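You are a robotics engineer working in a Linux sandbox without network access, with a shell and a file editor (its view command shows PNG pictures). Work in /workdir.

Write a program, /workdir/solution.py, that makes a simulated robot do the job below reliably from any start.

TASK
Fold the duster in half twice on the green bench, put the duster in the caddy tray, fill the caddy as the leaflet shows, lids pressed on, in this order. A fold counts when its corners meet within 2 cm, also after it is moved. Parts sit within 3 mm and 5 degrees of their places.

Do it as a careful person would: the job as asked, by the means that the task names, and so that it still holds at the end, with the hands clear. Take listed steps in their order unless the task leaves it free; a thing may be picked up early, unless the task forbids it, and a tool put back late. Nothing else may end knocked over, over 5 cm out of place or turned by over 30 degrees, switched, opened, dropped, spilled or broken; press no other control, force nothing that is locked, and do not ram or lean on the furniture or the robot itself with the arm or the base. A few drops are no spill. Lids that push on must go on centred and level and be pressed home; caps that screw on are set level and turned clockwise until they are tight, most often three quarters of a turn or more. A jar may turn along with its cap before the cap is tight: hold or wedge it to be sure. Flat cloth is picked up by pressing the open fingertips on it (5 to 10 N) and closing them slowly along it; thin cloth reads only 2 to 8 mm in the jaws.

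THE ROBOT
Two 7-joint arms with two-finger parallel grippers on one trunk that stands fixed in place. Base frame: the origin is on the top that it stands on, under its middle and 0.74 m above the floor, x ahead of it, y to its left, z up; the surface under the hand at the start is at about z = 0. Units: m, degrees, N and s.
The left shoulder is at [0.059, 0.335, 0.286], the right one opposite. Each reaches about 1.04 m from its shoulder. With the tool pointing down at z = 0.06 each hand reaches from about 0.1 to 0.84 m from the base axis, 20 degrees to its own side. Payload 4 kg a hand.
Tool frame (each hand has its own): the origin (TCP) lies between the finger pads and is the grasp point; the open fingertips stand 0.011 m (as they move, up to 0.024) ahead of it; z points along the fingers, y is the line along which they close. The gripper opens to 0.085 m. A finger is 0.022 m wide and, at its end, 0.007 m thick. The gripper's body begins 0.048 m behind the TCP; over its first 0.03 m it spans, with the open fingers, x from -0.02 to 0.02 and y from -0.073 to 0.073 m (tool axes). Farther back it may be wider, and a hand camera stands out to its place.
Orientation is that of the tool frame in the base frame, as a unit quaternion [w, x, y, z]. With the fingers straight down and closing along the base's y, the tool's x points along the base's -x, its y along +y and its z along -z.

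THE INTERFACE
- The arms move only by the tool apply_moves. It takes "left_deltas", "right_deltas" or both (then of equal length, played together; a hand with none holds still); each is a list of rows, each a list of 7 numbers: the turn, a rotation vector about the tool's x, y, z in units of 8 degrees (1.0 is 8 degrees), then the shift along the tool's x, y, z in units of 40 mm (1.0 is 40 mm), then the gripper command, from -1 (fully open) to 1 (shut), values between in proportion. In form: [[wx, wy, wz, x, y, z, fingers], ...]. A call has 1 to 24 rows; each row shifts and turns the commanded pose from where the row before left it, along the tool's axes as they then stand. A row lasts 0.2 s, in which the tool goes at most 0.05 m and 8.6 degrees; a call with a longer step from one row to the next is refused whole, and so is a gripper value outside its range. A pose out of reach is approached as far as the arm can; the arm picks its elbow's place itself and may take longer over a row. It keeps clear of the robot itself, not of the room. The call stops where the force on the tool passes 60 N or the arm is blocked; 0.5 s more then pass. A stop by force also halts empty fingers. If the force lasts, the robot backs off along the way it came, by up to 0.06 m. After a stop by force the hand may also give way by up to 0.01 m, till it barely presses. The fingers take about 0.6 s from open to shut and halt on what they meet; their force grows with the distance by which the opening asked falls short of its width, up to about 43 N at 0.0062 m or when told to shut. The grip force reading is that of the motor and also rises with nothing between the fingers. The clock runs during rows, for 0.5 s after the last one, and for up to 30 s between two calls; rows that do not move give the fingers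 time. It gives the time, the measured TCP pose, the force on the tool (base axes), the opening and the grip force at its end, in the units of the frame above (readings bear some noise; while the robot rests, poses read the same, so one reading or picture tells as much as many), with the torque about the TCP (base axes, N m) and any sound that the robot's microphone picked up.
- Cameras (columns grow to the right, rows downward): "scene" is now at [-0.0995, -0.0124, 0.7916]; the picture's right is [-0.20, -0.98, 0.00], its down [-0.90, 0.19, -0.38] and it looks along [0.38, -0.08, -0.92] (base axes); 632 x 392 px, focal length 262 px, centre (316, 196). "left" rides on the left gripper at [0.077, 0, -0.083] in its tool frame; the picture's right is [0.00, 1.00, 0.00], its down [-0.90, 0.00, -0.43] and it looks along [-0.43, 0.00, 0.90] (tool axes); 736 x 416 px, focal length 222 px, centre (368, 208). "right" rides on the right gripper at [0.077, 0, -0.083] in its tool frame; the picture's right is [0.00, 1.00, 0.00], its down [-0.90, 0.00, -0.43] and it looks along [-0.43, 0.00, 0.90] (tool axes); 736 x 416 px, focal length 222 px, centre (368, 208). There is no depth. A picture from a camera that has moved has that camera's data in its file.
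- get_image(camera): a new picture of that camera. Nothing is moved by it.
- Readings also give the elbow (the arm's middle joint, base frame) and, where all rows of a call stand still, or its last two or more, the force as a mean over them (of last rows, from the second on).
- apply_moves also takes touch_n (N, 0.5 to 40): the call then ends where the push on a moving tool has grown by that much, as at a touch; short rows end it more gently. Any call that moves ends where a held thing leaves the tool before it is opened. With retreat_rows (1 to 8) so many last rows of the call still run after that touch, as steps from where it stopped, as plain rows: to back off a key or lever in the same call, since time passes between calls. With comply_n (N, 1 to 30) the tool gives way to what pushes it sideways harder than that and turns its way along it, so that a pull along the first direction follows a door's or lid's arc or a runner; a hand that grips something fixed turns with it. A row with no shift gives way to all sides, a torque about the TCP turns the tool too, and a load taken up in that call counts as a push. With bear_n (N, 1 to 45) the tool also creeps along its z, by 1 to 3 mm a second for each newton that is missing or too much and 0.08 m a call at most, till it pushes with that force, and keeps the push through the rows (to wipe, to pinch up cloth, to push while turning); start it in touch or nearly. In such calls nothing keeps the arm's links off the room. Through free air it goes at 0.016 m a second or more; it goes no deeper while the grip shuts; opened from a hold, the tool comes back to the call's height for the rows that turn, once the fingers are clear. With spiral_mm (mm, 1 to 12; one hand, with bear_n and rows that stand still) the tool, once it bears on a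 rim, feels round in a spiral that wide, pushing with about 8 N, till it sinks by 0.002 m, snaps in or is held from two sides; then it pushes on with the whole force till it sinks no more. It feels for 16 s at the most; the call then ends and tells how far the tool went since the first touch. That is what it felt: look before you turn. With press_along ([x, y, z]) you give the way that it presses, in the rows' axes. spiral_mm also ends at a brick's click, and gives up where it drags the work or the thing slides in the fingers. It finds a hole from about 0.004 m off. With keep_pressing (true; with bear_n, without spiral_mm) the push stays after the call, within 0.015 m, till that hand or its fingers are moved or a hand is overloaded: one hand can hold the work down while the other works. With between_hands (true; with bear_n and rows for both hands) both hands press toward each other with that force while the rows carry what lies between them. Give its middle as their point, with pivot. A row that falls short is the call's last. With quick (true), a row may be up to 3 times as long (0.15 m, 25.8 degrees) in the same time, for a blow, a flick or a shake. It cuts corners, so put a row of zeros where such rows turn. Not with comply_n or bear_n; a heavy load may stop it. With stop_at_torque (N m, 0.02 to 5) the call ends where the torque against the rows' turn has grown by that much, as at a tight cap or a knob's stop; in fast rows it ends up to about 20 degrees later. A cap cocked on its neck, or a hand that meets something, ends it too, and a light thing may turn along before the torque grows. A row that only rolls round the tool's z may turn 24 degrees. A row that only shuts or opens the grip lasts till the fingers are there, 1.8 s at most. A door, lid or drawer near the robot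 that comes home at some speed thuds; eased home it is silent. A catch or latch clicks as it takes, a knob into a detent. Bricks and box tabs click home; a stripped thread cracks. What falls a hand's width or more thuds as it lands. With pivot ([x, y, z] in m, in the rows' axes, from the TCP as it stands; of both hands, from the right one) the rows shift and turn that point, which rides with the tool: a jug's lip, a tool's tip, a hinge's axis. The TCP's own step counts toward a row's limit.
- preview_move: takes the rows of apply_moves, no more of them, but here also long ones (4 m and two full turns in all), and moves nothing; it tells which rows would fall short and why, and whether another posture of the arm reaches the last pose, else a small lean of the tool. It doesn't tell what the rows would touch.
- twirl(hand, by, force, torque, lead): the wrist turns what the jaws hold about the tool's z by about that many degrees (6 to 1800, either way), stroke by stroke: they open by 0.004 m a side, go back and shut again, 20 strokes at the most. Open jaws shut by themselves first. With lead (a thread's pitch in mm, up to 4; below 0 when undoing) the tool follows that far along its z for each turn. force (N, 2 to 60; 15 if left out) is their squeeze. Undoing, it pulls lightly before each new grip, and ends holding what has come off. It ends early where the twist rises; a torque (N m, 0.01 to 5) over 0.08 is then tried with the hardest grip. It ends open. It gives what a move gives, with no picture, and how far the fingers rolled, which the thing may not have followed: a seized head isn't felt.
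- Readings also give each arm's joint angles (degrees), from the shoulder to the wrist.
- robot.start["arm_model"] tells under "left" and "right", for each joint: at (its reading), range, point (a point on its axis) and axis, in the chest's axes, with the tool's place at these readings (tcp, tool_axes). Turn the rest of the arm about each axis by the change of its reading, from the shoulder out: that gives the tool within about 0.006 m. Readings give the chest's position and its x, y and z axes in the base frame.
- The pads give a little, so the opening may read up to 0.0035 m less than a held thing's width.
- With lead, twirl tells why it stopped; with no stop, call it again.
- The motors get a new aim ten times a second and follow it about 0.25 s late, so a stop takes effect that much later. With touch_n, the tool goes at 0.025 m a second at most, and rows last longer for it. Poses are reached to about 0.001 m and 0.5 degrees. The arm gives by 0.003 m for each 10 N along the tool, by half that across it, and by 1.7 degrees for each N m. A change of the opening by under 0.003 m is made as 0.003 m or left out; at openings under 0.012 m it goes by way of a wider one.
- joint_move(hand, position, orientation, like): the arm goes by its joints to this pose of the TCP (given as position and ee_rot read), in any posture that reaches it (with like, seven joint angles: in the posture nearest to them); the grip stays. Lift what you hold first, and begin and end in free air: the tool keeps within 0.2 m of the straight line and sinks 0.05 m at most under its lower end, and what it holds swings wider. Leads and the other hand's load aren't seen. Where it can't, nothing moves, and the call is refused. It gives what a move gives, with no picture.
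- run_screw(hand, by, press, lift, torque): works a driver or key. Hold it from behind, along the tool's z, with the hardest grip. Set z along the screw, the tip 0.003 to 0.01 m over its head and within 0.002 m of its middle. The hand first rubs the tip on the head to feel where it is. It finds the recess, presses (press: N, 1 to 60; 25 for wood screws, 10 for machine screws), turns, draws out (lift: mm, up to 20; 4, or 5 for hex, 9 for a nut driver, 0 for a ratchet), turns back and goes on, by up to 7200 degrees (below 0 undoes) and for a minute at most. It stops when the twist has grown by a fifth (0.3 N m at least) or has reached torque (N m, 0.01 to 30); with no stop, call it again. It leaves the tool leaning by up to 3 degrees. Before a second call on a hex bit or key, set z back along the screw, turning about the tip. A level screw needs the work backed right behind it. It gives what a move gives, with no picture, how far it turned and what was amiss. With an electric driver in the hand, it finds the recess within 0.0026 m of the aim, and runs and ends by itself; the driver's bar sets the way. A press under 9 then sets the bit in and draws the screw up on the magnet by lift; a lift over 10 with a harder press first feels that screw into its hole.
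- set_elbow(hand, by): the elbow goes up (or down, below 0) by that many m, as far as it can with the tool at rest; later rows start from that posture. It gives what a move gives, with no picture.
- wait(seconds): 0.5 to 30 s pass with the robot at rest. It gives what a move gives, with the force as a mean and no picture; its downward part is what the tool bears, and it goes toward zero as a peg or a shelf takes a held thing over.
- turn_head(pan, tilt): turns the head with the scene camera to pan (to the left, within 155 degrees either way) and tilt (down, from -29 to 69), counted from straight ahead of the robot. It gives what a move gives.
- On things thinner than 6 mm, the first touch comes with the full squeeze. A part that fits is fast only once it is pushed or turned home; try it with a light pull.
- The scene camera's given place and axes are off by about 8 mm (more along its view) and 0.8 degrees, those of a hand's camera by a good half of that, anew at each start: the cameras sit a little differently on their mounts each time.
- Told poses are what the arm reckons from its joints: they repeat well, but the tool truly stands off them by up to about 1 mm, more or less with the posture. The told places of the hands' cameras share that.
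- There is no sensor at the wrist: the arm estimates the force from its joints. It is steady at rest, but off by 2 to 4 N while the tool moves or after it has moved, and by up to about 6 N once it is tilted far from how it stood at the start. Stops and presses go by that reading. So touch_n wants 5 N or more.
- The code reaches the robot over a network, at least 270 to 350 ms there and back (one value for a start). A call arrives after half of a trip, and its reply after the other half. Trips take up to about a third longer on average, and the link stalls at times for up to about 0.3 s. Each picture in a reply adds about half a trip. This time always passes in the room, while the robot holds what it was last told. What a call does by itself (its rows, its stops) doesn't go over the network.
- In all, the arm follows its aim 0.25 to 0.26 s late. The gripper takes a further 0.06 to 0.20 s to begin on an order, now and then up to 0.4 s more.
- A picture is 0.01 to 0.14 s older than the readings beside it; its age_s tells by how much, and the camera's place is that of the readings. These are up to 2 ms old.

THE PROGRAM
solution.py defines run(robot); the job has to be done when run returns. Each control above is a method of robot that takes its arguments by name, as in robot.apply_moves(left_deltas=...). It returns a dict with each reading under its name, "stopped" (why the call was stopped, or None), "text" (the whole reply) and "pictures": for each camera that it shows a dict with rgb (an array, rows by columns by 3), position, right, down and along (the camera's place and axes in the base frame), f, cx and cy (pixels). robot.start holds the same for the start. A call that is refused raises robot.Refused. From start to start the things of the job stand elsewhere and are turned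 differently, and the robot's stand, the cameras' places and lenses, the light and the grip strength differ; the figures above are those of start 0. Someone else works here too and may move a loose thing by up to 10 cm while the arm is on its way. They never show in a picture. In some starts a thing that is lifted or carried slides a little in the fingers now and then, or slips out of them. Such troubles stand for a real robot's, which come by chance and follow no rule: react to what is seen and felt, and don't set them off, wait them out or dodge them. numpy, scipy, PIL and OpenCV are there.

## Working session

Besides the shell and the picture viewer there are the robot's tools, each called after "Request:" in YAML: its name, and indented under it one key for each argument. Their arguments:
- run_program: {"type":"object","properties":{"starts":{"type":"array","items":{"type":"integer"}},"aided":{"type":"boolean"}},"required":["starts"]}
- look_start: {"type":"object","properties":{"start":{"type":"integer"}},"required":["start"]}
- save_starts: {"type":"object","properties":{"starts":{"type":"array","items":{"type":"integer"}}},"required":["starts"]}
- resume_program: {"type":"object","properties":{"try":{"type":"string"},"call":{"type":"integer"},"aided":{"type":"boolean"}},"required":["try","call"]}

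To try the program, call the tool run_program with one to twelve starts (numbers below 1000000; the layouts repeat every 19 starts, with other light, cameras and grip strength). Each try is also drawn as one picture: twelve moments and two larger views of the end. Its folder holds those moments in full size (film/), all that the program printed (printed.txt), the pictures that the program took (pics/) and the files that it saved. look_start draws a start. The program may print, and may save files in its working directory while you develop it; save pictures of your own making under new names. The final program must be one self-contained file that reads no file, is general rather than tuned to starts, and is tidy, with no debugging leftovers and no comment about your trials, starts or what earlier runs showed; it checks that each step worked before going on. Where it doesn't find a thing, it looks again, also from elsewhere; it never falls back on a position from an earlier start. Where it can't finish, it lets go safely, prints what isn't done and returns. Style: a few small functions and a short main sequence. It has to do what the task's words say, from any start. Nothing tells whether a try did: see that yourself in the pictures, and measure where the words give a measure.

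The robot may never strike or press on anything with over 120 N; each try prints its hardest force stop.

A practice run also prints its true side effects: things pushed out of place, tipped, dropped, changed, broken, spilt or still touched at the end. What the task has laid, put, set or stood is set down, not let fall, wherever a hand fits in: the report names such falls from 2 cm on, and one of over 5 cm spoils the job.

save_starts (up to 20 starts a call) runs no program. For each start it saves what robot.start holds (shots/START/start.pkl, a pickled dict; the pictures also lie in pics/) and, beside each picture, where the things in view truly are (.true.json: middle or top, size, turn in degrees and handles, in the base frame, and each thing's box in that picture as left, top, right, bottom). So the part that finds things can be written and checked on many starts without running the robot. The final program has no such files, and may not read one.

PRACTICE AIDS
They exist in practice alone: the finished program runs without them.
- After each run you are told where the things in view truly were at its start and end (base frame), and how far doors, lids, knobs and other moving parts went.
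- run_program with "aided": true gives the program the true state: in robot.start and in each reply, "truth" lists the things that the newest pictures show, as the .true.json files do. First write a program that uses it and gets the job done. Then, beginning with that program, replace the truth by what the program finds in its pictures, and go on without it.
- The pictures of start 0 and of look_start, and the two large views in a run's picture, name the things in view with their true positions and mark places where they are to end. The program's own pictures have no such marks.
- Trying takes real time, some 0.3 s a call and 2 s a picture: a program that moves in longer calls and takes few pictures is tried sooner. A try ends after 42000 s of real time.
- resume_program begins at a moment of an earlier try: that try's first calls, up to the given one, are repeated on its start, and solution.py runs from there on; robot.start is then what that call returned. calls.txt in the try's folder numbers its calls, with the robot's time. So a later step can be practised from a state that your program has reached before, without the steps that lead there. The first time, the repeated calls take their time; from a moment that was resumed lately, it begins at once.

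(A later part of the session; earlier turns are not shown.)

Request:
run_program:
  starts: [526,527,528,530,531,532,534,535,234,236,237,238]
  aided: true

```text
start 526: the program ran to its end; ended at 386 s after 158 calls; force stops 0; side effects: none; picture: runs/128_start526/film.png
truly, at the start (base frame, m): duster middle [0.453, 0.41, 0.02], its own corners [[0.364, 0.356, 0.011], [0.371, 0.443, 0.003], [0.518, 0.391, 0.001], [0.481, 0.316, 0.001]], 21% lying open; green bench top [0.375, -0.085, 0.0], turned 90.0 degrees; caddy tray top [0.415, -0.028, 0.018], turned 90.0 degrees; small oil bottle middle [0.475, -0.372, 0.053], turned 134.0 degrees; small cleaner bottle middle [0.365, -0.335, 0.053], turned 68.0 degrees; small cream bottle middle [0.164, -0.337, 0.015], turned 89.0 degrees; polish tin middle [0.271, 0.028, 0.026], turned -87.0 degrees; polish tin middle [0.195, 0.014, 0.022], turned -17.0 degrees; shine brush middle [0.276, -0.332, 0.028], turned 4.0 degrees; polish knob middle [0.318, -0.459, 0.014], turned 170.0 degrees; polish lid middle [0.25, -0.217, 0.017], turned 90.0 degrees; polish lid middle [0.215, -0.116, 0.017], turned -87.0 degrees; care caddy middle [0.415, -0.107, 0.026], turned -90.0 degrees; caddy board middle [0.365, -0.155, 0.006], turned -90.0 degrees; caddy leaflet middle [0.65, -0.174, 0.133], turned -89.0 degrees
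truly, at the end (base frame, m): duster middle [0.411, -0.024, 0.021], its own corners [[0.343, 0.048, 0.024], [0.347, 0.05, 0.019], [0.338, 0.048, 0.02], [0.338, 0.046, 0.022]], 27% lying open; green bench top [0.375, -0.085, 0.0], turned 90.0 degrees; caddy tray top [0.415, -0.028, 0.018], turned 90.0 degrees; small oil bottle middle [0.475, -0.372, 0.053], turned 134.0 degrees; small cleaner bottle middle [0.365, -0.335, 0.053], turned 68.0 degrees; small cream bottle middle [0.164, -0.337, 0.015], turned 89.0 degrees; polish tin middle [0.271, 0.028, 0.026], turned -87.0 degrees; polish tin middle [0.195, 0.014, 0.022], turned -17.0 degrees; shine brush middle [0.276, -0.332, 0.028], turned 3.0 degrees; polish knob middle [0.318, -0.459, 0.014], turned 170.0 degrees; polish lid middle [0.25, -0.217, 0.017], turned 90.0 degrees; polish lid middle [0.215, -0.116, 0.017], turned -87.0 degrees; care caddy middle [0.415, -0.107, 0.026], turned -90.0 degrees; caddy board middle [0.365, -0.155, 0.006], turned -90.0 degrees; caddy leaflet middle [0.65, -0.174, 0.133], turned -89.0 degrees
truly, parts that move: brown mailer right inner wall turns from 90 (shut) to 0 (open) degrees: 0 at the start, 0 to 0 on the way, 0 at the end; brown mailer right outer wall turns from 90 (shut) to 0 (open) degrees: -0 at the start, -0 to -0 on the way, -0 at the end; brown mailer right wall top turns from 90 (shut) to 0 (open) degrees: 0 at the start, 0 to 0 on the way, 0 at the end
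The duster lies folded in the tray and the caddy is filled.

start 527: the program ran to its end; ended at 399 s after 171 calls; force stops 0; side effects: none; picture: runs/128_start527/film.png
truly, at the start (base frame, m): duster middle [0.422, 0.319, 0.019], its own corners [[0.34, 0.262, 0.001], [0.331, 0.354, 0.009], [0.495, 0.312, 0.001], [0.468, 0.227, 0.001]], 25% lying open; green bench top [0.375, -0.185, 0.0], turned 90.0 degrees; caddy tray top [0.415, -0.128, 0.018], turned 90.0 degrees; small oil bottle middle [0.413, -0.546, 0.015], turned 0.0 degrees; small cleaner bottle middle [0.236, -0.42, 0.053], turned -17.0 degrees; small cream bottle middle [0.351, -0.425, 0.053], turned -45.0 degrees; polish tin middle [0.24, -0.041, 0.026], turned 76.0 degrees; polish tin middle [0.248, -0.127, 0.026], turned 31.0 degrees; shine brush middle [0.191, -0.473, 0.024], turned -3.0 degrees; polish knob middle [0.283, -0.546, 0.014], turned 8.0 degrees; polish lid middle [0.217, -0.323, 0.017], turned 165.0 degrees; polish lid middle [0.261, -0.221, 0.017], turned 140.0 degrees; caddy leaflet middle [0.671, -0.16, 0.133], turned -92.0 degrees; care caddy middle [0.415, -0.207, 0.026], turned -90.0 degrees; caddy board middle [0.365, -0.255, 0.006], turned -90.0 degrees
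truly, at the end (base frame, m): duster middle [0.418, -0.119, 0.022], its own corners [[0.354, -0.043, 0.024], [0.364, -0.039, 0.019], [0.354, -0.04, 0.02], [0.351, -0.045, 0.022]], 27% lying open; green bench top [0.375, -0.185, 0.0], turned 90.0 degrees; caddy tray top [0.415, -0.128, 0.018], turned 90.0 degrees; small oil bottle middle [0.413, -0.546, 0.015], turned 0.0 degrees; small cleaner bottle middle [0.236, -0.42, 0.053], turned -17.0 degrees; small cream bottle middle [0.351, -0.425, 0.053], turned -45.0 degrees; polish tin middle [0.24, -0.041, 0.026], turned 76.0 degrees; polish tin middle [0.248, -0.127, 0.026], turned 31.0 degrees; shine brush middle [0.191, -0.473, 0.024], turned -3.0 degrees; polish knob middle [0.283, -0.546, 0.014], turned 8.0 degrees; polish lid middle [0.217, -0.323, 0.017], turned 165.0 degrees; polish lid middle [0.261, -0.221, 0.017], turned 140.0 degrees; care caddy middle [0.415, -0.207, 0.026], turned -90.0 degrees; caddy board middle [0.365, -0.255, 0.006], turned -90.0 degrees; caddy leaflet middle [0.671, -0.16, 0.133], turned -92.0 degrees
truly, parts that move: brown mailer right inner wall turns from 90 (shut) to 0 (open) degrees: 0 at the start, 0 to 0 on the way, 0 at the end; brown mailer right wall top turns from 90 (shut) to 0 (open) degrees: 0 at the start, 0 to 0 on the way, 0 at the end; brown mailer right lid wing turns from 90 (shut) to 0 (open) degrees: 0 at the start, 0 to 0 on the way, 0 at the end; brown mailer right front ear turns from 90 (shut) to 0 (open) degrees: -0 at the start, -0 to -0 on the way, -0 at the end
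The duster lies folded in the tray and the caddy is filled.

start 528: the program ran to its end; ended at 409 s after 177 calls; force stops 0; side effects: none; picture: runs/128_start528/film.png
truly, at the start (base frame, m): duster middle [0.378, 0.254, 0.018], its own corners [[0.296, 0.187, 0.016], [0.28, 0.258, 0.017], [0.452, 0.273, 0.001], [0.41, 0.158, 0.001]], 23% lying open; green bench top [0.375, -0.185, 0.0], turned 90.0 degrees; caddy tray top [0.415, -0.128, 0.018], turned 90.0 degrees; small oil bottle middle [0.379, -0.531, 0.015], turned 0.0 degrees; small cleaner bottle middle [0.29, -0.478, 0.053], turned 20.0 degrees; small cream bottle middle [0.436, -0.457, 0.053], turned -20.0 degrees; polish tin middle [0.234, -0.023, 0.026], turned 66.0 degrees; polish tin middle [0.25, -0.145, 0.026], turned -90.0 degrees; shine brush middle [0.19, -0.52, 0.014], turned 147.0 degrees; polish knob middle [0.138, -0.385, 0.014], turned -101.0 degrees; polish lid middle [0.192, -0.311, 0.013], turned -6.0 degrees; polish lid middle [0.25, -0.218, 0.017], turned -4.0 degrees; caddy leaflet middle [0.654, -0.172, 0.133], turned -89.0 degrees; care caddy middle [0.415, -0.207, 0.026], turned -90.0 degrees
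truly, at the end (base frame, m): duster middle [0.404, -0.122, 0.021], its own corners [[0.336, -0.053, 0.026], [0.339, -0.052, 0.019], [0.327, -0.052, 0.024], [0.33, -0.058, 0.027]], 27% lying open; green bench top [0.375, -0.185, 0.0], turned 90.0 degrees; caddy tray top [0.415, -0.128, 0.018], turned 90.0 degrees; small oil bottle middle [0.379, -0.531, 0.015], turned 0.0 degrees; small cleaner bottle middle [0.29, -0.478, 0.053], turned 20.0 degrees; small cream bottle middle [0.436, -0.457, 0.053], turned -20.0 degrees; polish tin middle [0.234, -0.023, 0.026], turned 66.0 degrees; polish tin middle [0.25, -0.145, 0.026], turned -90.0 degrees; shine brush middle [0.19, -0.52, 0.014], turned 147.0 degrees; polish knob middle [0.138, -0.385, 0.014], turned -101.0 degrees; polish lid middle [0.192, -0.311, 0.013], turned -6.0 degrees; polish lid middle [0.25, -0.218, 0.017], turned -4.0 degrees; care caddy middle [0.415, -0.207, 0.026], turned -90.0 degrees; caddy board middle [0.365, -0.255, 0.006], turned -90.0 degrees; caddy leaflet middle [0.654, -0.172, 0.133], turned -89.0 degrees
truly, parts that move: brown mailer right inner wall turns from 90 (shut) to 0 (open) degrees: 0 at the start, 0 to 0 on the way, 0 at the end; brown mailer right outer wall turns from 90 (shut) to 0 (open) degrees: -0 at the start, -0 to -0 on the way, -0 at the end; brown mailer right wall top turns from 90 (shut) to 0 (open) degrees: 0 at the start, 0 to 0 on the way, 0 at the end; brown mailer right lid wing turns from 90 (shut) to 0 (open) degrees: 0 at the start, 0 to 0 on the way, 0 at the end

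start 530: the program ran to its end; ended at 449 s after 201 calls; force stops 0; side effects: none; picture: runs/128_start530/film.png
truly, at the start (base frame, m): duster middle [0.287, 0.331, 0.019], its own corners [[0.209, 0.269, 0.007], [0.201, 0.356, 0.014], [0.368, 0.34, 0.001], [0.315, 0.235, 0.001]], 22% lying open; green bench top [0.325, -0.135, 0.0], turned 90.0 degrees; caddy tray top [0.365, -0.078, 0.018], turned 90.0 degrees; small oil bottle middle [0.415, -0.406, 0.053], turned -74.0 degrees; small cleaner bottle middle [0.536, -0.395, 0.015], turned -93.0 degrees; small cream bottle middle [0.281, -0.487, 0.015], turned -6.0 degrees; polish tin middle [0.149, 0.041, 0.022], turned -87.0 degrees; polish tin middle [0.157, -0.11, 0.026], turned 176.0 degrees; shine brush middle [0.206, -0.333, 0.028], turned 171.0 degrees; polish knob middle [0.235, -0.421, 0.035], turned -57.0 degrees; polish lid middle [0.2, -0.267, 0.017], turned 90.0 degrees; polish lid middle [0.2, -0.181, 0.017], turned 90.0 degrees; caddy leaflet middle [0.612, -0.114, 0.133], turned -85.0 degrees; care caddy middle [0.365, -0.157, 0.026], turned -90.0 degrees; caddy board middle [0.315, -0.205, 0.006], turned -90.0 degrees
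truly, at the end (base frame, m): duster middle [0.362, -0.07, 0.021], its own corners [[0.296, 0.004, 0.024], [0.303, 0.007, 0.019], [0.295, 0.006, 0.02], [0.292, 0.002, 0.022]], 27% lying open; green bench top [0.325, -0.135, 0.0], turned 90.0 degrees; caddy tray top [0.365, -0.078, 0.018], turned 90.0 degrees; small oil bottle middle [0.415, -0.406, 0.053], turned -74.0 degrees; small cleaner bottle middle [0.536, -0.395, 0.015], turned -93.0 degrees; small cream bottle middle [0.281, -0.487, 0.015], turned -6.0 degrees; polish tin middle [0.149, 0.041, 0.022], turned -87.0 degrees; polish tin middle [0.157, -0.11, 0.026], turned 176.0 degrees; shine brush middle [0.206, -0.333, 0.028], turned 171.0 degrees; polish knob middle [0.235, -0.421, 0.035], turned -57.0 degrees; polish lid middle [0.2, -0.267, 0.017], turned 90.0 degrees; polish lid middle [0.2, -0.181, 0.017], turned 90.0 degrees; care caddy middle [0.365, -0.157, 0.026], turned -90.0 degrees; caddy board middle [0.315, -0.205, 0.006], turned -90.0 degrees; caddy leaflet middle [0.612, -0.114, 0.133], turned -85.0 degrees
truly, parts that move: brown mailer right inner wall turns from 90 (shut) to 0 (open) degrees: 0 at the start, 0 to 0 on the way, 0 at the end; brown mailer right wall top turns from 90 (shut) to 0 (open) degrees: 0 at the start, 0 to 0 on the way, 0 at the end
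The duster lies folded in the tray and the caddy is filled.

start 531: the program ran to its end; ended at 561 s after 237 calls; force stops 0; side effects: none; picture: runs/128_start531/film.png
truly, at the start (base frame, m): duster middle [0.341, 0.354, 0.02], its own corners [[0.29, 0.325, 0.001], [0.259, 0.388, 0.008], [0.353, 0.327, 0.05], [0.395, 0.26, 0.001]], 20% lying open; green bench top [0.375, -0.135, 0.0], turned 90.0 degrees; caddy tray top [0.415, -0.078, 0.018], turned 90.0 degrees; small oil bottle middle [0.391, -0.481, 0.015], turned 0.0 degrees; small cleaner bottle middle [0.509, -0.429, 0.053], turned -2.0 degrees; small cream bottle middle [0.413, -0.37, 0.053], turned 23.0 degrees; polish tin middle [0.219, -0.016, 0.026], turned 172.0 degrees; polish tin middle [0.211, -0.095, 0.026], turned 57.0 degrees; shine brush middle [0.2, -0.347, 0.027], turned -177.0 degrees; polish knob middle [0.297, -0.395, 0.035], turned -90.0 degrees; polish lid middle [0.25, -0.267, 0.017], turned 90.0 degrees; polish lid middle [0.207, -0.188, 0.017], turned 166.0 degrees; care caddy middle [0.415, -0.157, 0.026], turned -90.0 degrees; caddy board middle [0.365, -0.205, 0.006], turned -90.0 degrees; caddy leaflet middle [0.671, -0.203, 0.133], turned -87.0 degrees
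truly, at the end (base frame, m): duster middle [0.413, -0.071, 0.022], its own corners [[0.358, 0.008, 0.019], [0.341, -0.002, 0.019], [0.339, 0.0, 0.023], [0.349, -0.001, 0.026]], 28% lying open; green bench top [0.375, -0.135, 0.0], turned 90.0 degrees; caddy tray top [0.415, -0.078, 0.018], turned 90.0 degrees; small oil bottle middle [0.391, -0.481, 0.015], turned 0.0 degrees; small cleaner bottle middle [0.509, -0.429, 0.053], turned -2.0 degrees; small cream bottle middle [0.413, -0.37, 0.053], turned 22.0 degrees; polish tin middle [0.219, -0.016, 0.026], turned 172.0 degrees; polish tin middle [0.211, -0.095, 0.026], turned 57.0 degrees; shine brush middle [0.2, -0.347, 0.027], turned -177.0 degrees; polish knob middle [0.297, -0.395, 0.035], turned -90.0 degrees; polish lid middle [0.25, -0.267, 0.017], turned 90.0 degrees; polish lid middle [0.207, -0.188, 0.017], turned 166.0 degrees; care caddy middle [0.415, -0.157, 0.026], turned -90.0 degrees; caddy board middle [0.365, -0.205, 0.006], turned -90.0 degrees; caddy leaflet middle [0.671, -0.203, 0.133], turned -87.0 degrees
truly, parts that move: brown mailer right inner wall turns from 90 (shut) to 0 (open) degrees: 0 at the start, 0 to 0 on the way, 0 at the end; brown mailer right front ear turns from 90 (shut) to 0 (open) degrees: -0 at the start, -0 to -0 on the way, -0 at the end; brown mailer right wall top turns from 90 (shut) to 0 (open) degrees: 0 at the start, 0 to 0 on the way, 0 at the end
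The duster lies folded in the tray and the caddy is filled.

start 532: the program ran to its end; ended at 440 s after 189 calls; force stops 0; side effects: none; picture: runs/128_start532/film.png
truly, at the start (base frame, m): duster middle [0.365, 0.42, 0.017], its own corners [[0.29, 0.347, 0.012], [0.268, 0.432, 0.014], [0.429, 0.43, 0.001], [0.409, 0.327, 0.001]], 25% lying open; green bench top [0.375, -0.085, 0.0], turned 90.0 degrees; caddy tray top [0.415, -0.028, 0.018], turned 90.0 degrees; small oil bottle middle [0.147, -0.386, 0.015], turned -90.0 degrees; small cleaner bottle middle [0.269, -0.431, 0.015], turned 180.0 degrees; small cream bottle middle [0.278, -0.203, 0.053], turned 119.0 degrees; polish tin middle [0.195, 0.052, 0.022], turned -177.0 degrees; polish tin middle [0.272, -0.048, 0.026], turned 83.0 degrees; shine brush middle [0.187, -0.301, 0.023], turned 127.0 degrees; polish knob middle [0.357, -0.447, 0.014], turned -37.0 degrees; polish lid middle [0.466, -0.357, 0.017], turned 21.0 degrees; polish lid middle [0.201, -0.122, 0.016], turned -10.0 degrees; care caddy middle [0.415, -0.107, 0.026], turned -90.0 degrees; caddy leaflet middle [0.664, -0.065, 0.133], turned -93.0 degrees; caddy board middle [0.365, -0.155, 0.006], turned -90.0 degrees
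truly, at the end (base frame, m): duster middle [0.417, -0.02, 0.021], its own corners [[0.355, 0.058, 0.025], [0.361, 0.059, 0.019], [0.353, 0.058, 0.02], [0.353, 0.057, 0.023]], 27% lying open; green bench top [0.375, -0.085, 0.0], turned 90.0 degrees; caddy tray top [0.415, -0.028, 0.018], turned 90.0 degrees; small oil bottle middle [0.147, -0.386, 0.015], turned -90.0 degrees; small cleaner bottle middle [0.269, -0.431, 0.015], turned 180.0 degrees; small cream bottle middle [0.278, -0.203, 0.053], turned 119.0 degrees; polish tin middle [0.195, 0.052, 0.022], turned -177.0 degrees; polish tin middle [0.272, -0.048, 0.026], turned 83.0 degrees; shine brush middle [0.187, -0.301, 0.023], turned 127.0 degrees; polish knob middle [0.357, -0.447, 0.014], turned -37.0 degrees; polish lid middle [0.466, -0.357, 0.017], turned 21.0 degrees; polish lid middle [0.201, -0.122, 0.016], turned -10.0 degrees; care caddy middle [0.415, -0.107, 0.026], turned -90.0 degrees; caddy board middle [0.365, -0.155, 0.006], turned -90.0 degrees; caddy leaflet middle [0.664, -0.065, 0.133], turned -93.0 degrees
truly, parts that move: brown mailer right inner wall turns from 90 (shut) to 0 (open) degrees: 0 at the start, 0 to 0 on the way, 0 at the end; brown mailer right lid wing turns from 90 (shut) to 0 (open) degrees: 0 at the start, 0 to 0 on the way, 0 at the end; brown mailer right wall top turns from 90 (shut) to 0 (open) degrees: 0 at the start, 0 to 0 on the way, 0 at the end
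The duster lies folded in the tray and the caddy is filled.

start 534: the program ran to its end; ended at 375 s after 158 calls; force stops 0; side effects: none; picture: runs/128_start534/film.png
truly, at the start (base frame, m): duster middle [0.385, 0.302, 0.017], its own corners [[0.294, 0.245, 0.001], [0.292, 0.323, 0.018], [0.478, 0.327, 0.001], [0.451, 0.223, 0.001]], 25% lying open; green bench top [0.375, -0.185, 0.0], turned 90.0 degrees; caddy tray top [0.415, -0.128, 0.018], turned 90.0 degrees; small oil bottle middle [0.335, -0.545, 0.015], turned -1.0 degrees; small cleaner bottle middle [0.305, -0.423, 0.053], turned 77.0 degrees; small cream bottle middle [0.383, -0.432, 0.053], turned -52.0 degrees; polish tin middle [0.213, -0.021, 0.026], turned -176.0 degrees; polish tin middle [0.192, -0.11, 0.021], turned 115.0 degrees; shine brush middle [0.234, -0.507, 0.023], turned 149.0 degrees; polish knob middle [0.413, -0.547, 0.014], turned -157.0 degrees; polish lid middle [0.26, -0.311, 0.017], turned -22.0 degrees; polish lid middle [0.225, -0.192, 0.017], turned -94.0 degrees; care caddy middle [0.415, -0.207, 0.026], turned -90.0 degrees; caddy board middle [0.365, -0.255, 0.006], turned -90.0 degrees; caddy leaflet middle [0.648, -0.245, 0.133], turned -89.0 degrees
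truly, at the end (base frame, m): duster middle [0.408, -0.12, 0.021], its own corners [[0.341, -0.047, 0.024], [0.346, -0.046, 0.019], [0.335, -0.049, 0.02], [0.337, -0.05, 0.022]], 26% lying open; green bench top [0.375, -0.185, 0.0], turned 90.0 degrees; caddy tray top [0.415, -0.128, 0.018], turned 90.0 degrees; small oil bottle middle [0.335, -0.545, 0.015], turned -1.0 degrees; small cleaner bottle middle [0.305, -0.423, 0.053], turned 77.0 degrees; small cream bottle middle [0.383, -0.432, 0.053], turned -52.0 degrees; polish tin middle [0.213, -0.021, 0.026], turned -176.0 degrees; polish tin middle [0.192, -0.11, 0.021], turned 115.0 degrees; shine brush middle [0.234, -0.507, 0.023], turned 149.0 degrees; polish knob middle [0.413, -0.547, 0.014], turned -157.0 degrees; polish lid middle [0.26, -0.311, 0.017], turned -22.0 degrees; polish lid middle [0.225, -0.192, 0.017], turned -94.0 degrees; care caddy middle [0.415, -0.207, 0.026], turned -90.0 degrees; caddy board middle [0.365, -0.255, 0.006], turned -90.0 degrees; caddy leaflet middle [0.648, -0.245, 0.133], turned -89.0 degrees
truly, parts that move: brown mailer right inner wall turns from 90 (shut) to 0 (open) degrees: 0 at the start, 0 to 0 on the way, 0 at the end; brown mailer right wall top turns from 90 (shut) to 0 (open) degrees: 0 at the start, 0 to 0 on the way, 0 at the end; brown mailer right outer wall turns from 90 (shut) to 0 (open) degrees: -0 at the start, -0 to -0 on the way, -0 at the end
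The duster lies folded in the tray and the caddy is filled.

start 535: the program ran to its end; ended at 495 s after 213 calls; force stops 0; side effects: none; picture: runs/128_start535/film.png
truly, at the start (base frame, m): duster middle [0.337, 0.361, 0.019], its own corners [[0.265, 0.293, 0.001], [0.25, 0.381, 0.011], [0.421, 0.374, 0.001], [0.403, 0.288, 0.001]], 23% lying open; green bench top [0.325, -0.135, 0.0], turned 90.0 degrees; caddy tray top [0.365, -0.078, 0.018], turned 90.0 degrees; small oil bottle middle [0.47, -0.489, 0.015], turned 2.0 degrees; small cleaner bottle middle [0.212, -0.481, 0.015], turned 0.0 degrees; small cream bottle middle [0.443, -0.368, 0.053], turned 72.0 degrees; polish tin middle [0.2, -0.01, 0.026], turned -90.0 degrees; polish tin middle [0.171, -0.096, 0.026], turned 12.0 degrees; shine brush middle [0.178, -0.351, 0.028], turned -77.0 degrees; polish knob middle [0.381, -0.396, 0.035], turned -117.0 degrees; polish lid middle [0.2, -0.267, 0.017], turned 90.0 degrees; polish lid middle [0.166, -0.17, 0.017], turned 173.0 degrees; care caddy middle [0.365, -0.157, 0.026], turned -90.0 degrees; caddy board middle [0.315, -0.205, 0.006], turned -90.0 degrees; caddy leaflet middle [0.616, -0.127, 0.133], turned -89.0 degrees
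truly, at the end (base frame, m): duster middle [0.367, -0.069, 0.021], its own corners [[0.307, 0.009, 0.024], [0.312, 0.011, 0.019], [0.302, 0.009, 0.02], [0.302, 0.005, 0.023]], 27% lying open; green bench top [0.325, -0.135, 0.0], turned 90.0 degrees; caddy tray top [0.365, -0.078, 0.018], turned 90.0 degrees; small oil bottle middle [0.47, -0.489, 0.015], turned 2.0 degrees; small cleaner bottle middle [0.212, -0.481, 0.015], turned 0.0 degrees; small cream bottle middle [0.443, -0.368, 0.053], turned 72.0 degrees; polish tin middle [0.2, -0.01, 0.026], turned -90.0 degrees; polish tin middle [0.171, -0.096, 0.026], turned 12.0 degrees; shine brush middle [0.178, -0.351, 0.028], turned -77.0 degrees; polish knob middle [0.381, -0.396, 0.035], turned -117.0 degrees; polish lid middle [0.2, -0.267, 0.017], turned 90.0 degrees; polish lid middle [0.166, -0.17, 0.017], turned 173.0 degrees; care caddy middle [0.365, -0.157, 0.026], turned -90.0 degrees; caddy board middle [0.315, -0.205, 0.006], turned -90.0 degrees; caddy leaflet middle [0.616, -0.127, 0.133], turned -89.0 degrees
truly, parts that move: brown mailer right inner wall turns from 90 (shut) to 0 (open) degrees: 0 at the start, 0 to 0 on the way, 0 at the end; brown mailer right wall top turns from 90 (shut) to 0 (open) degrees: 0 at the start, 0 to 0 on the way, 0 at the end; brown mailer right outer wall turns from 90 (shut) to 0 (open) degrees: -0 at the start, -0 to -0 on the way, -0 at the end; brown mailer right lid wing turns from 90 (shut) to 0 (open) degrees: 0 at the start, 0 to 0 on the way, 0 at the end; brown mailer right front ear turns from 90 (shut) to 0 (open) degrees: -0 at the start, -0 to -0 on the way, -0 at the end
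The duster lies folded in the tray and the caddy is filled.

start 234: the program ran to its end; ended at 408 s after 173 calls; force stops 0; side effects: none; picture: runs/128_start234/film.png
truly, at the start (base frame, m): duster middle [0.351, 0.312, 0.018], its own corners [[0.27, 0.253, 0.003], [0.262, 0.338, 0.017], [0.457, 0.339, 0.001], [0.426, 0.237, 0.001]], 25% lying open; green bench top [0.375, -0.185, 0.0], turned 90.0 degrees; caddy tray top [0.415, -0.128, 0.018], turned 90.0 degrees; small oil bottle middle [0.218, -0.531, 0.015], turned 0.0 degrees; small cleaner bottle middle [0.213, -0.439, 0.053], turned -131.0 degrees; small cream bottle middle [0.378, -0.417, 0.053], turned -77.0 degrees; polish tin middle [0.216, -0.031, 0.026], turned -171.0 degrees; polish tin middle [0.275, -0.105, 0.026], turned -167.0 degrees; shine brush middle [0.443, -0.52, 0.014], turned 6.0 degrees; polish knob middle [0.312, -0.48, 0.035], turned 154.0 degrees; polish lid middle [0.24, -0.338, 0.017], turned 67.0 degrees; polish lid middle [0.2, -0.24, 0.015], turned 103.0 degrees; care caddy middle [0.415, -0.207, 0.026], turned -90.0 degrees; caddy board middle [0.365, -0.255, 0.006], turned -90.0 degrees; caddy leaflet middle [0.652, -0.183, 0.133], turned -89.0 degrees
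truly, at the end (base frame, m): duster middle [0.409, -0.118, 0.021], its own corners [[0.343, -0.046, 0.024], [0.347, -0.042, 0.019], [0.337, -0.045, 0.02], [0.336, -0.049, 0.022]], 27% lying open; green bench top [0.375, -0.185, 0.0], turned 90.0 degrees; caddy tray top [0.415, -0.128, 0.018], turned 90.0 degrees; small oil bottle middle [0.218, -0.531, 0.015], turned 0.0 degrees; small cleaner bottle middle [0.213, -0.439, 0.053], turned -131.0 degrees; small cream bottle middle [0.378, -0.417, 0.053], turned -77.0 degrees; polish tin middle [0.216, -0.031, 0.026], turned -171.0 degrees; polish tin middle [0.275, -0.105, 0.026], turned -167.0 degrees; shine brush middle [0.443, -0.52, 0.014], turned 6.0 degrees; polish knob middle [0.312, -0.48, 0.035], turned 154.0 degrees; polish lid middle [0.24, -0.338, 0.017], turned 67.0 degrees; polish lid middle [0.2, -0.24, 0.015], turned 103.0 degrees; care caddy middle [0.415, -0.207, 0.026], turned -90.0 degrees; caddy board middle [0.365, -0.255, 0.006], turned -90.0 degrees; caddy leaflet middle [0.652, -0.183, 0.133], turned -89.0 degrees
truly, parts that move: brown mailer right inner wall turns from 90 (shut) to 0 (open) degrees: 0 at the start, 0 to 0 on the way, 0 at the end; brown mailer right wall top turns from 90 (shut) to 0 (open) degrees: 0 at the start, 0 to 0 on the way, 0 at the end; brown mailer right lid wing turns from 90 (shut) to 0 (open) degrees: 0 at the start, 0 to 0 on the way, 0 at the end
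The duster lies folded in the tray and the caddy is filled.

start 236: the program ran to its end; ended at 421 s after 190 calls; force stops 0; side effects: none; picture: runs/128_start236/film.png
truly, at the start (base frame, m): duster middle [0.329, 0.331, 0.017], its own corners [[0.239, 0.271, 0.006], [0.24, 0.351, 0.009], [0.41, 0.35, 0.001], [0.349, 0.234, 0.001]], 25% lying open; green bench top [0.375, -0.185, 0.0], turned 90.0 degrees; caddy tray top [0.415, -0.128, 0.018], turned 90.0 degrees; small oil bottle middle [0.452, -0.418, 0.053], turned -179.0 degrees; small cleaner bottle middle [0.504, -0.44, 0.053], turned -78.0 degrees; small cream bottle middle [0.315, -0.532, 0.015], turned -176.0 degrees; polish tin middle [0.256, -0.041, 0.026], turned -117.0 degrees; polish tin middle [0.25, -0.145, 0.026], turned -90.0 degrees; polish knob middle [0.373, -0.43, 0.035], turned 89.0 degrees; polish lid middle [0.221, -0.317, 0.017], turned -162.0 degrees; polish lid middle [0.214, -0.237, 0.017], turned 175.0 degrees; care caddy middle [0.415, -0.207, 0.026], turned -90.0 degrees; caddy board middle [0.365, -0.255, 0.006], turned -90.0 degrees; caddy leaflet middle [0.675, -0.188, 0.133], turned -90.0 degrees
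truly, at the end (base frame, m): duster middle [0.409, -0.121, 0.021], its own corners [[0.341, -0.051, 0.024], [0.346, -0.046, 0.019], [0.337, -0.048, 0.02], [0.336, -0.052, 0.021]], 26% lying open; green bench top [0.375, -0.185, 0.0], turned 90.0 degrees; caddy tray top [0.415, -0.128, 0.018], turned 90.0 degrees; small oil bottle middle [0.452, -0.418, 0.053], turned -179.0 degrees; small cleaner bottle middle [0.504, -0.44, 0.053], turned -78.0 degrees; small cream bottle middle [0.315, -0.532, 0.015], turned -176.0 degrees; polish tin middle [0.256, -0.041, 0.026], turned -117.0 degrees; polish tin middle [0.25, -0.145, 0.026], turned -90.0 degrees; shine brush middle [0.165, -0.433, 0.014], turned 77.0 degrees; polish knob middle [0.373, -0.43, 0.035], turned 89.0 degrees; polish lid middle [0.221, -0.317, 0.017], turned -162.0 degrees; polish lid middle [0.214, -0.237, 0.017], turned 175.0 degrees; care caddy middle [0.415, -0.207, 0.026], turned -90.0 degrees; caddy board middle [0.365, -0.255, 0.006], turned -90.0 degrees; caddy leaflet middle [0.675, -0.188, 0.133], turned -90.0 degrees
truly, parts that move: brown mailer right inner wall turns from 90 (shut) to 0 (open) degrees: 0 at the start, 0 to 0 on the way, 0 at the end; brown mailer right outer wall turns from 90 (shut) to 0 (open) degrees: -0 at the start, -0 to -0 on the way, -0 at the end; brown mailer right wall top turns from 90 (shut) to 0 (open) degrees: 0 at the start, 0 to 0 on the way, 0 at the end
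The duster lies folded in the tray and the caddy is filled.

start 237: the program ran to its end; ended at 460 s after 190 calls; force stops 0; side effects: none; picture: runs/128_start237/film.png
truly, at the start (base frame, m): duster middle [0.386, 0.369, 0.02], its own corners [[0.314, 0.285, 0.023], [0.292, 0.362, 0.003], [0.452, 0.376, 0.001], [0.446, 0.29, 0.001]], 22% lying open; green bench top [0.325, -0.135, 0.0], turned 90.0 degrees; caddy tray top [0.365, -0.078, 0.018], turned 90.0 degrees; small oil bottle middle [0.375, -0.395, 0.053], turned -90.0 degrees; small cleaner bottle middle [0.304, -0.398, 0.053], turned 67.0 degrees; small cream bottle middle [0.253, -0.502, 0.015], turned 0.0 degrees; polish tin middle [0.163, 0.011, 0.026], turned -155.0 degrees; polish tin middle [0.192, -0.105, 0.026], turned 150.0 degrees; shine brush middle [0.139, -0.432, 0.024], turned -153.0 degrees; polish knob middle [0.451, -0.387, 0.035], turned 124.0 degrees; polish lid middle [0.2, -0.267, 0.017], turned 90.0 degrees; polish lid middle [0.2, -0.181, 0.017], turned 90.0 degrees; care caddy middle [0.365, -0.157, 0.026], turned -90.0 degrees; caddy board middle [0.315, -0.205, 0.006], turned -90.0 degrees; caddy leaflet middle [0.613, -0.191, 0.133], turned -88.0 degrees
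truly, at the end (base frame, m): duster middle [0.362, -0.076, 0.021], its own corners [[0.293, -0.005, 0.024], [0.299, -0.003, 0.019], [0.29, -0.005, 0.02], [0.288, -0.006, 0.022]], 27% lying open; green bench top [0.325, -0.135, 0.0], turned 90.0 degrees; caddy tray top [0.365, -0.078, 0.018], turned 90.0 degrees; small oil bottle middle [0.375, -0.395, 0.053], turned -90.0 degrees; small cleaner bottle middle [0.304, -0.398, 0.053], turned 67.0 degrees; small cream bottle middle [0.253, -0.502, 0.015], turned 0.0 degrees; polish tin middle [0.163, 0.011, 0.026], turned -155.0 degrees; polish tin middle [0.192, -0.105, 0.026], turned 150.0 degrees; shine brush middle [0.139, -0.432, 0.024], turned -153.0 degrees; polish knob middle [0.451, -0.387, 0.035], turned 124.0 degrees; polish lid middle [0.2, -0.267, 0.017], turned 90.0 degrees; polish lid middle [0.2, -0.181, 0.017], turned 90.0 degrees; care caddy middle [0.365, -0.157, 0.026], turned -90.0 degrees; caddy board middle [0.315, -0.205, 0.006], turned -90.0 degrees; caddy leaflet middle [0.613, -0.191, 0.133], turned -88.0 degrees
truly, parts that move: brown mailer right inner wall turns from 90 (shut) to 0 (open) degrees: 0 at the start, 0 to 0 on the way, 0 at the end; brown mailer right outer wall turns from 90 (shut) to 0 (open) degrees: -0 at the start, -0 to -0 on the way, -0 at the end; brown mailer right front ear turns from 90 (shut) to 0 (open) degrees: -0 at the start, -0 to -0 on the way, -0 at the end; brown mailer lid turns from 90 (shut) to 0 (open) degrees: -0 at the start, -0 to -0 on the way, -0 at the end; brown mailer right wall top turns from 90 (shut) to 0 (open) degrees: 0 at the start, 0 to 0 on the way, 0 at the end; brown mailer right back ear turns from 90 (shut) to 0 (open) degrees: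 0 at the start, 0 to 0 on the way, 0 at the end
The duster lies folded in the tray and the caddy is filled.

start 238: the program ran to its end; ended at 360 s after 151 calls; force stops 0; side effects: none; picture: runs/128_start238/film.png
truly, at the start (base frame, m): duster middle [0.441, 0.405, 0.019], its own corners [[0.345, 0.358, 0.005], [0.352, 0.431, 0.021], [0.513, 0.407, 0.001], [0.47, 0.313, 0.001]], 22% lying open; green bench top [0.375, -0.085, 0.0], turned 90.0 degrees; caddy tray top [0.415, -0.028, 0.018], turned 90.0 degrees; small oil bottle middle [0.475, -0.448, 0.015], turned -1.0 degrees; small cleaner bottle middle [0.471, -0.32, 0.053], turned -169.0 degrees; small cream bottle middle [0.401, -0.351, 0.053], turned 106.0 degrees; polish tin middle [0.228, 0.046, 0.026], turned 33.0 degrees; polish tin middle [0.195, -0.053, 0.022], turned -79.0 degrees; shine brush middle [0.222, -0.296, 0.028], turned 14.0 degrees; polish knob middle [0.265, -0.365, 0.035], turned 45.0 degrees; polish lid middle [0.199, -0.215, 0.015], turned -52.0 degrees; polish lid middle [0.208, -0.129, 0.017], turned -83.0 degrees; care caddy middle [0.415, -0.107, 0.026], turned -90.0 degrees; caddy board middle [0.365, -0.155, 0.006], turned -90.0 degrees; caddy leaflet middle [0.66, -0.137, 0.133], turned -85.0 degrees
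truly, at the end (base frame, m): duster middle [0.413, -0.022, 0.022], its own corners [[0.347, 0.054, 0.024], [0.353, 0.056, 0.019], [0.343, 0.05, 0.023], [0.345, 0.051, 0.023]], 27% lying open; green bench top [0.375, -0.085, 0.0], turned 90.0 degrees; caddy tray top [0.415, -0.028, 0.018], turned 90.0 degrees; small oil bottle middle [0.475, -0.448, 0.015], turned -1.0 degrees; small cleaner bottle middle [0.471, -0.32, 0.053], turned -169.0 degrees; small cream bottle middle [0.401, -0.351, 0.053], turned 106.0 degrees; polish tin middle [0.228, 0.046, 0.026], turned 33.0 degrees; polish tin middle [0.194, -0.053, 0.022], turned -79.0 degrees; shine brush middle [0.222, -0.296, 0.028], turned 14.0 degrees; polish knob middle [0.265, -0.365, 0.035], turned 45.0 degrees; polish lid middle [0.198, -0.215, 0.015], turned -52.0 degrees; polish lid middle [0.208, -0.129, 0.017], turned -83.0 degrees; care caddy middle [0.415, -0.107, 0.026], turned -90.0 degrees; caddy board middle [0.365, -0.155, 0.006], turned -90.0 degrees; caddy leaflet middle [0.66, -0.137, 0.133], turned -85.0 degrees
truly, parts that move: brown mailer right inner wall turns from 90 (shut) to 0 (open) degrees: 0 at the start, 0 to 0 on the way, 0 at the end; brown mailer right wall top turns from 90 (shut) to 0 (open) degrees: 0 at the start, 0 to 0 on the way, 0 at the end; brown mailer right lid wing turns from 90 (shut) to 0 (open) degrees: 0 at the start, 0 to 0 on the way, 0 at the end
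The duster lies folded in the tray and the caddy is filled.
```

```bash
cd /workdir && cp dev/fallback_122.py solution.py; for d in runs/128_*; do echo "== ${d#runs/} $(grep -h BIAS $d/log.txt | head -1 | cut -c9-)"; grep -h "VIEW.*GAP\|UV\|ACT G\|CRASH\|END" $d/log.txt | sed -E 's/^\[ *[0-9]*\] //; s/VIEW [0-9]+ //; s/open [0-9.]+ //' | cut -c1-150; done
```

```text
== 128_start234 BIAS [[24,-11],[20,20]]
t 257 L 2 [385,440] [150,293,149,294] w 1 hem 4 GAP [4,5] z[2,3,1,1]
UV u [-147,150,147,-149] v [78,70,71,74] z [2,3,1,1]
ACT G[37,43]
t 366 L 4 [344,315] [148,154,147,149] w 1 hem 6 GAP 14 [[2,3,6],[13,0,1],[0,0,1],[-1,-2,3]]
t 407 L 4 [413,85] [153,157,147,150] w 4 hem 10 GAP 13 [[6,-1,24],[10,3,19],[0,0,20],[-1,-4,22]]
== 128_start236 BIAS [[33,-20],[30,25]]
t 281 L 2 [383,440] [293,148,296,149] w 1 hem 4 GAP [3,3] z[3,3,1,1]
UV u [-148,147,149,-148] v [73,72,74,71] z [3,3,1,1]
ACT G[43,28]
t 381 L 4 [342,311] [148,155,147,150] w 1 hem 7 GAP 14 [[3,2,6],[13,-1,1],[0,0,1],[-1,-2,3]]
t 420 L 4 [412,83] [154,157,149,150] w 1 hem 11 GAP 12 [[4,-3,24],[9,2,19],[0,0,20],[-1,-4,21]]
== 128_start237 BIAS [[24,-11],[20,20]]
t 302 L 2 [382,441] [295,148,292,148] w 2 hem 4 GAP [3,3] z[3,3,1,1]
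UV u [-149,148,150,-148] v [74,70,69,73] z [3,3,1,1]
ACT G[44,44]
t 414 L 4 [318,314] [150,153,145,150] w 1 hem 6 GAP 15 [[1,5,5],[13,1,1],[0,0,1],[-2,2,3]]
t 459 L 4 [366,78] [148,156,148,147] w 2 hem 8 GAP 12 [[3,0,24],[9,2,19],[0,0,20],[-2,-1,22]]
== 128_start238 BIAS [[33,-20],[30,25]]
t 206 L 2 [384,392] [295,148,292,147] w 2 hem 4 GAP [3,5] z[3,4,1,1]
UV u [-148,147,147,-146] v [77,70,70,73] z [3,4,1,1]
ACT G[53,50]
t 320 L 4 [341,315] [153,154,147,151] w 1 hem 6 GAP 14 [[4,13,5],[13,5,1],[0,0,4],[1,6,5]]
t 360 L 4 [415,81] [152,156,148,150] w 3 hem 7 GAP 12 [[4,4,24],[10,6,19],[0,0,23],[2,1,23]]
== 128_start526 BIAS [[33,-20],[30,25]]
t 238 L 2 [384,391] [294,149,295,148] w 1 hem 4 GAP [4,6] z[2,3,1,1]
UV u [-147,148,146,-148] v [79,69,71,73] z [2,3,1,1]
ACT G[61,31]
t 344 L 4 [341,312] [151,153,146,149] w 1 hem 6 GAP 14 [[2,6,6],[12,1,1],[0,0,1],[-2,1,3]]
t 385 L 4 [414,81] [151,156,147,148] w 1 hem 9 GAP 10 [[5,0,24],[9,2,19],[0,0,20],[0,-2,22]]
== 128_start527 BIAS [[33,-20],[30,25]]
t 264 L 2 [386,440] [149,294,149,296] w 1 hem 4 GAP [2,5] z[3,2,1,1]
UV u [-148,148,146,-147] v [77,73,74,72] z [3,2,1,1]
ACT G[40,32]
t 358 L 4 [343,312] [150,153,147,149] w 1 hem 7 GAP 18 [[1,0,4],[15,0,1],[0,0,1],[-2,-4,3]]
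t 398 L 4 [420,85] [154,157,147,146] w 2 hem 9 GAP 15 [[0,-3,24],[10,1,19],[0,0,20],[-3,-5,22]]
== 128_start528 BIAS [[24,-11],[20,20]]
t 263 L 2 [384,440] [149,296,149,295] w 1 hem 5 GAP [4,5] z[5,3,1,3]
UV u [-147,148,147,-147] v [77,70,73,73] z [5,3,1,3]
ACT G[43,32]
t 369 L 4 [346,315] [150,157,148,151] w 2 hem 10 GAP 15 [[8,3,7],[14,-3,1],[0,0,5],[2,-5,8]]
t 409 L None [406,82] [151,165,151,151] w 2 hem 17 GAP 13 [[9,-1,26],[12,0,19],[0,0,24],[3,-6,27]]
== 128_start530 BIAS [[24,-11],[20,20]]
t 297 L 2 [384,439] [295,149,294,149] w 1 hem 4 GAP [2,4] z[3,3,1,1]
UV u [-148,148,147,-147] v [76,71,71,73] z [3,3,1,1]
ACT G[44,36]
t 405 L 4 [318,314] [150,154,147,150] w 1 hem 6 GAP 14 [[1,3,6],[12,1,1],[0,0,2],[-2,-1,4]]
t 448 L 4 [365,85] [152,156,150,147] w 1 hem 10 GAP 12 [[1,-2,24],[8,1,19],[0,0,20],[-3,-4,22]]
== 128_start531 BIAS [[24,-11],[20,20]]
t 413 L 2 [385,439] [148,294,144,296] w 2 hem 8 GAP [3,7] z[3,1,1,4]
UV u [147,147,-150,-144] v [69,72,73,75] z [3,1,1,4]
ACT G[35,32]
t 520 L 4 [345,316] [149,159,146,149] w 1 hem 13 GAP 26 [[26,0,2],[3,-6,1],[0,0,3],[11,0,7]]
t 560 L 4 [416,81] [149,161,147,147] w 4 hem 12 GAP 21 [[19,8,19],[2,-2,19],[0,0,23],[10,-1,26]]
== 128_start532 BIAS [[33,-20],[30,25]]
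t 286 L 2 [384,391] [146,293,150,294] w 1 hem 4 GAP [3,3] z[3,3,1,1]
UV u [-148,148,148,-147] v [73,71,74,71] z [3,3,1,1]
ACT G[36,29]
t 399 L 4 [342,311] [146,152,146,149] w 1 hem 6 GAP 13 [[1,3,7],[11,0,1],[0,0,2],[-1,1,6]]
t 439 L 4 [420,83] [148,154,147,148] w 3 hem 7 GAP 9 [[2,0,25],[8,1,19],[0,0,20],[0,-1,23]]
== 128_start534 BIAS [[24,-11],[20,20]]
t 226 L 2 [382,440] [149,294,149,294] w 1 hem 4 GAP [2,5] z[3,2,1,1]
UV u [-150,147,148,-146] v [70,73,71,68] z [3,2,1,1]
ACT G[36,48]
t 335 L 4 [341,317] [151,155,146,151] w 1 hem 6 GAP 15 [[4,10,6],[15,2,1],[0,0,1],[2,3,3]]
t 375 L 4 [411,86] [151,157,149,151] w 2 hem 9 GAP 11 [[6,2,24],[11,3,19],[0,0,20],[2,-1,22]]
== 128_start535 BIAS [[33,-20],[30,25]]
t 341 L 2 [383,442] [147,296,149,292] w 2 hem 4 GAP [2,5] z[3,3,1,1]
UV u [-148,148,148,-148] v [75,71,72,71] z [3,3,1,1]
ACT G[47,32]
t 452 L 4 [317,314] [150,156,148,151] w 2 hem 7 GAP 15 [[5,6,6],[14,2,1],[0,0,2],[0,-1,5]]
t 495 L 4 [371,86] [151,159,150,149] w 2 hem 9 GAP 12 [[5,0,24],[10,2,19],[0,0,20],[0,-4,23]]
```

```bash
cd /workdir && cut -c1-170 runs/128_start531/log.txt | grep -v "agree\|leans" | tail -32; echo; grep -h "hung\|laid" runs/128_start530/log.txt runs/128_start527/log.txt | cut -c1-150; python3 - <<'E'
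import glob,re,numpy as np,collections
R=collections.defaultdict(list)
for f in sorted(glob.glob('/workdir/runs/*/log.txt')):
    r=f.split('/')[-2]
    if int(r[:3])<60: continue
    prev=None
    for l in open(f):
        m=re.search(r'VIEW \d+ t \d+ L (\w+) \[(-?\d+),(-?\d+)\]',l)
        if not m: continue
        if prev=='2' and m[1]!='2' and 'GAP' in l and int(m[3])>130 and '[[' in l:
            C=np.array(eval(l[l.index('[[',l.index('GAP')):])); top=int(np.argmax(C[:,2])); 
            z=eval(pl[pl.index(' z[')+2:]); up=tuple(sorted(np.argsort(z)[2:].tolist()))
            hem=re.search(r'hem (\d+)',l)
            R[(up,top)].append(f"{r[:3]}_{r[9:]}:{re.search(r'GAP (.d*[0-9]*)',l)[1]}/h{hem and hem[1]}")
        prev=m[1]; pl=l
for k,v in R.items(): print(k,len(v),' '.join(v[-30:]))
E
ls runs/128_start531/pics | grep png | tail -22 | tr '\n' ' '; cat dev/mont.py | head -20
```

```text
[  290] VIEW 51 t 142 L None [497,526] [148,206,213,265] w 27 hem 47 open 0.44 3h2 1-28 0h9
[  290]   drag [504,401] [420,230]
[  330] VIEW 66 t 171 L None [448,412] [292,228,292,306] w 7 hem 4 open 0.89 D381/348 q15 a0.904 off [5,21,38,8] z[1,1,5,1] hh--
[  330]   drag [650,397] [660,389]
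[  362] VIEW 80 t 195 L None [466,409] [292,239,292,308] w 9 hem 4 open 0.91 D405/343 q38 a0.926 off [1,6,39,11] z[1,1,4,1] hh--
[  409]   shut 89 [(0.0027, 35)]
[  411]     pinched 90 [0.0027] [[0,12,1],[135,110,2],[352,-61,5],[110,-230,1]]
[  411] ACT T31[27]
[  464] VIEW 102 t 245 L None [402,418] [283,256,291,301] w 25 hem 5 open 0.9 D340/338 q7 a0.915 off [5,58,63,1] z[11,2,5,1] hh--
[  464]   drag [602,400] [650,350]
[  500] VIEW 116 t 269 L None [462,394] [287,273,293,297] w 24 hem 4 open 0.94 D386/345 q6 a0.954 off [2,27,61,2] z[1,2,5,1] hh--
[  500]   drag [551,523] [650,560]
[  543] VIEW 132 t 302 L None [550,451] [287,287,285,296] w 29 hem 4 open 0.96 D410/331 q9 a0.962 off [1,5,75,4] z[1,2,4,1] hhh
[  543]   drag [468,271] [250,265]
[  573] VIEW 146 t 327 L None [403,375] [288,288,290,295] w 3 hem 4 open 0.99 D412/409 q5 a0.992 off [6,4,2,3] z[1,1,4,1] hhhh
[  587] ACT Q5
[  611] VIEW 163 t 360 L None [405,376] [288,291,294,293] w 3 hem 4 open 1.0 D412/413 q2 a1.002 off [4,4,2,4] z[1,1,4,1] hhhh
[  611] BIAS [[24,-11],[20,20]]
[  662]   shut 173 [(0.0027, 2), (0.0027, 3)]
[  665]     pinched 174 [0.0027, 0.0027] [[-123,38,1],[133,3,1],[92,-291,4],[-165,-251,1]]
[  697]     hung 177 [0.0019, 0.0027] [[8,18,37],[7,19,30],[-198,-192,27],[-195,-187,29]]
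[  724]     laid 179 [0.0019, 0.0027] [[-74,104,3],[-76,106,1],[-285,-104,1],[-282,-100,4]]
[  744] VIEW 187 t 413 L 2 [385,439] [148,294,144,296] w 2 hem 8 open 0.51 GAP [3,7] z[3,1,1,4]
[  744] UV u [147,147,-150,-144] v [69,72,73,75] z [3,1,1,4]
[  787]   shut 198 [(0.0032, 7)]
[  951] ACT G[35,32]
[  984]     hung 207 [0.0032, 0.0032] [[11,8,35],[12,10,26],[-9,16,23],[-14,16,36]]
[ 1009]     laid 209 [0.0032, 0.0032] [[-110,27,2],[-133,21,1],[-136,28,3],[-125,28,7]]
[ 1033] VIEW 218 t 520 L 4 [345,316] [149,159,146,149] w 1 hem 13 open 0.26 GAP 26 [[26,0,2],[3,-6,1],[0,0,3],[11,0,7]]
[ 1055]   shut 226 [(0.0043, 20)]
[ 1112]     laid 229 [0.0043] [[-108,144,19],[-125,134,19],[-127,136,23],[-116,135,26]]
[ 1135] VIEW 237 t 560 L 4 [416,81] [149,161,147,147] w 4 hem 12 open 0.28 GAP 21 [[19,8,19],[2,-2,19],[0,0,23],[10,-1,26]]

[  434]     hung 131 [0.0025, 0.0025] [[-193,-194,31],[8,22,33],[6,21,27],[-190,-195,26]]
[  461]     laid 133 [0.0025, 0.0025] [[-287,-101,3],[-76,107,3],[-77,107,1],[-284,-103,1]]
[  741]     hung 169 [0.004, 0.0032] [[-5,15,32],[8,15,33],[7,12,25],[-2,12,26]]
[  768]     laid 171 [0.004, 0.0032] [[-133,26,6],[-122,23,1],[-134,22,2],[-136,21,4]]
[  898]     laid 192 [0.0047] [[-120,138,24],[-112,141,19],[-120,140,20],[-123,136,22]]
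[  421]     hung 111 [0.0023, 0.002] [[-204,-185,30],[0,26,34],[-2,26,29],[-194,-189,29]]
[  449]     laid 113 [0.0023, 0.002] [[-289,-99,3],[-76,108,2],[-78,107,1],[-285,-103,1]]
[  696]     hung 141 [0.004, 0.0032] [[-15,12,32],[-3,15,33],[-2,16,27],[-14,11,28]]
[  724]     laid 143 [0.0036, 0.0032] [[-135,22,4],[-120,22,1],[-136,22,1],[-137,18,3]]
[  836]     laid 163 [0.0048] [[-112,142,24],[-102,146,19],[-112,145,20],[-115,140,22]]
((0, 3), 0) 2 063_115:25/h8 101_250:18/h6
((0, 3), 3) 9 063_130:12/h13 063_145:16/h13 063_183:36/h35 064_183:28/h19 065_183:57/h17 066_183:24/h19 101_259:19/h16 128_528:15/h10 128_531:26/h13
((0, 1), 0) 86 106_506:17/h7 106_508:14/h6 106_511:14/h7 106_512:34/h16 107_236:20/h8 107_242:16/h7 107_261:18/h8 108_228:15/h9 108_238:15/h9 108_247:16/h9 108_253:14/h7 108_260:26/h17 109_234:15/h8 109_236:14/h9 109_242:16/h7 109_255:17/h9 109_261:21/h10 109_272:16/h8 109_274:14/h7 109_280:18/h7 128_234:14/h6 128_236:14/h7 128_237:15/h6 128_238:14/h6 128_526:14/h6 128_527:18/h7 128_530:14/h6 128_532:13/h6 128_534:15/h6 128_535:15/h7
((2, 3), 3) 5 063_151:20/h6 063_170:14/h6 079_191:15/h10 101_248:22/h7 106_510:26/h16
((0, 1), 3) 16 071_10:28/h16 071_11:27/h15 071_14:36/h21 071_5:31/h17 071_8:47/h9 094_190:20/h13 094_211:27/h15 101_260:26/h17 102_234:34/h22 102_260:29/h16 105_228:49/h27 105_241:35/h23 106_494:29/h16 106_495:33/h18 108_261:26/h17 109_238:17/h9
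((1, 2), 0) 3 071_9:14/h7 079_195:13/h4 105_252:12/h5
((1, 3), 0) 1 097_246:19/h9
((2, 3), 1) 1 121_514:25/h10
161_left.png 164_left.png 174_left.png 177_left.png 183_left.png 193_left.png 195_left.png 202_left.png 207_left.png 211_left.png 213_left.png 220_left.png 222_left.png 228_left.png 244_left.png 246_left.png 254_left.png 256_left.png 260_right.png 268_right.png 274_left.png 276_left.png import cv2,glob,sys,numpy as np
def mont(files,out,cols=2,scale=1.,rot=False):
    ims=[]
    for f in files:
        im=cv2.imread(f) if isinstance(f,str) else f
        if rot: im=im[::-1,::-1].copy()
        if scale!=1: im=cv2.resize(im,None,fx=scale,fy=scale,interpolation=cv2.INTER_CUBIC if scale>1 else cv2.INTER_AREA)
        if isinstance(f,str): cv2.putText(im,f.split('/')[-1][:-4],(5,18),0,.55,(0,0,255),2)
        ims.append(im)
    H=max(i.shape[0] for i in ims);W=max(i.shape[1] for i in ims)
    ims=[cv2.copyMakeBorder(i,0,H-i.shape[0],0,W-i.shape[1],0) for i in ims]
    while len(ims)%cols: ims.append(ims[0]*0)
    cv2.imwrite(out,np.vstack([np.hstack(ims[i:i+cols]) for i in range(0,len(ims),cols)]))
if __name__=='__main__':
    mont(sys.argv[5:],sys.argv[1],int(sys.argv[2]),float(sys.argv[3]),int(sys.argv[4]))
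```

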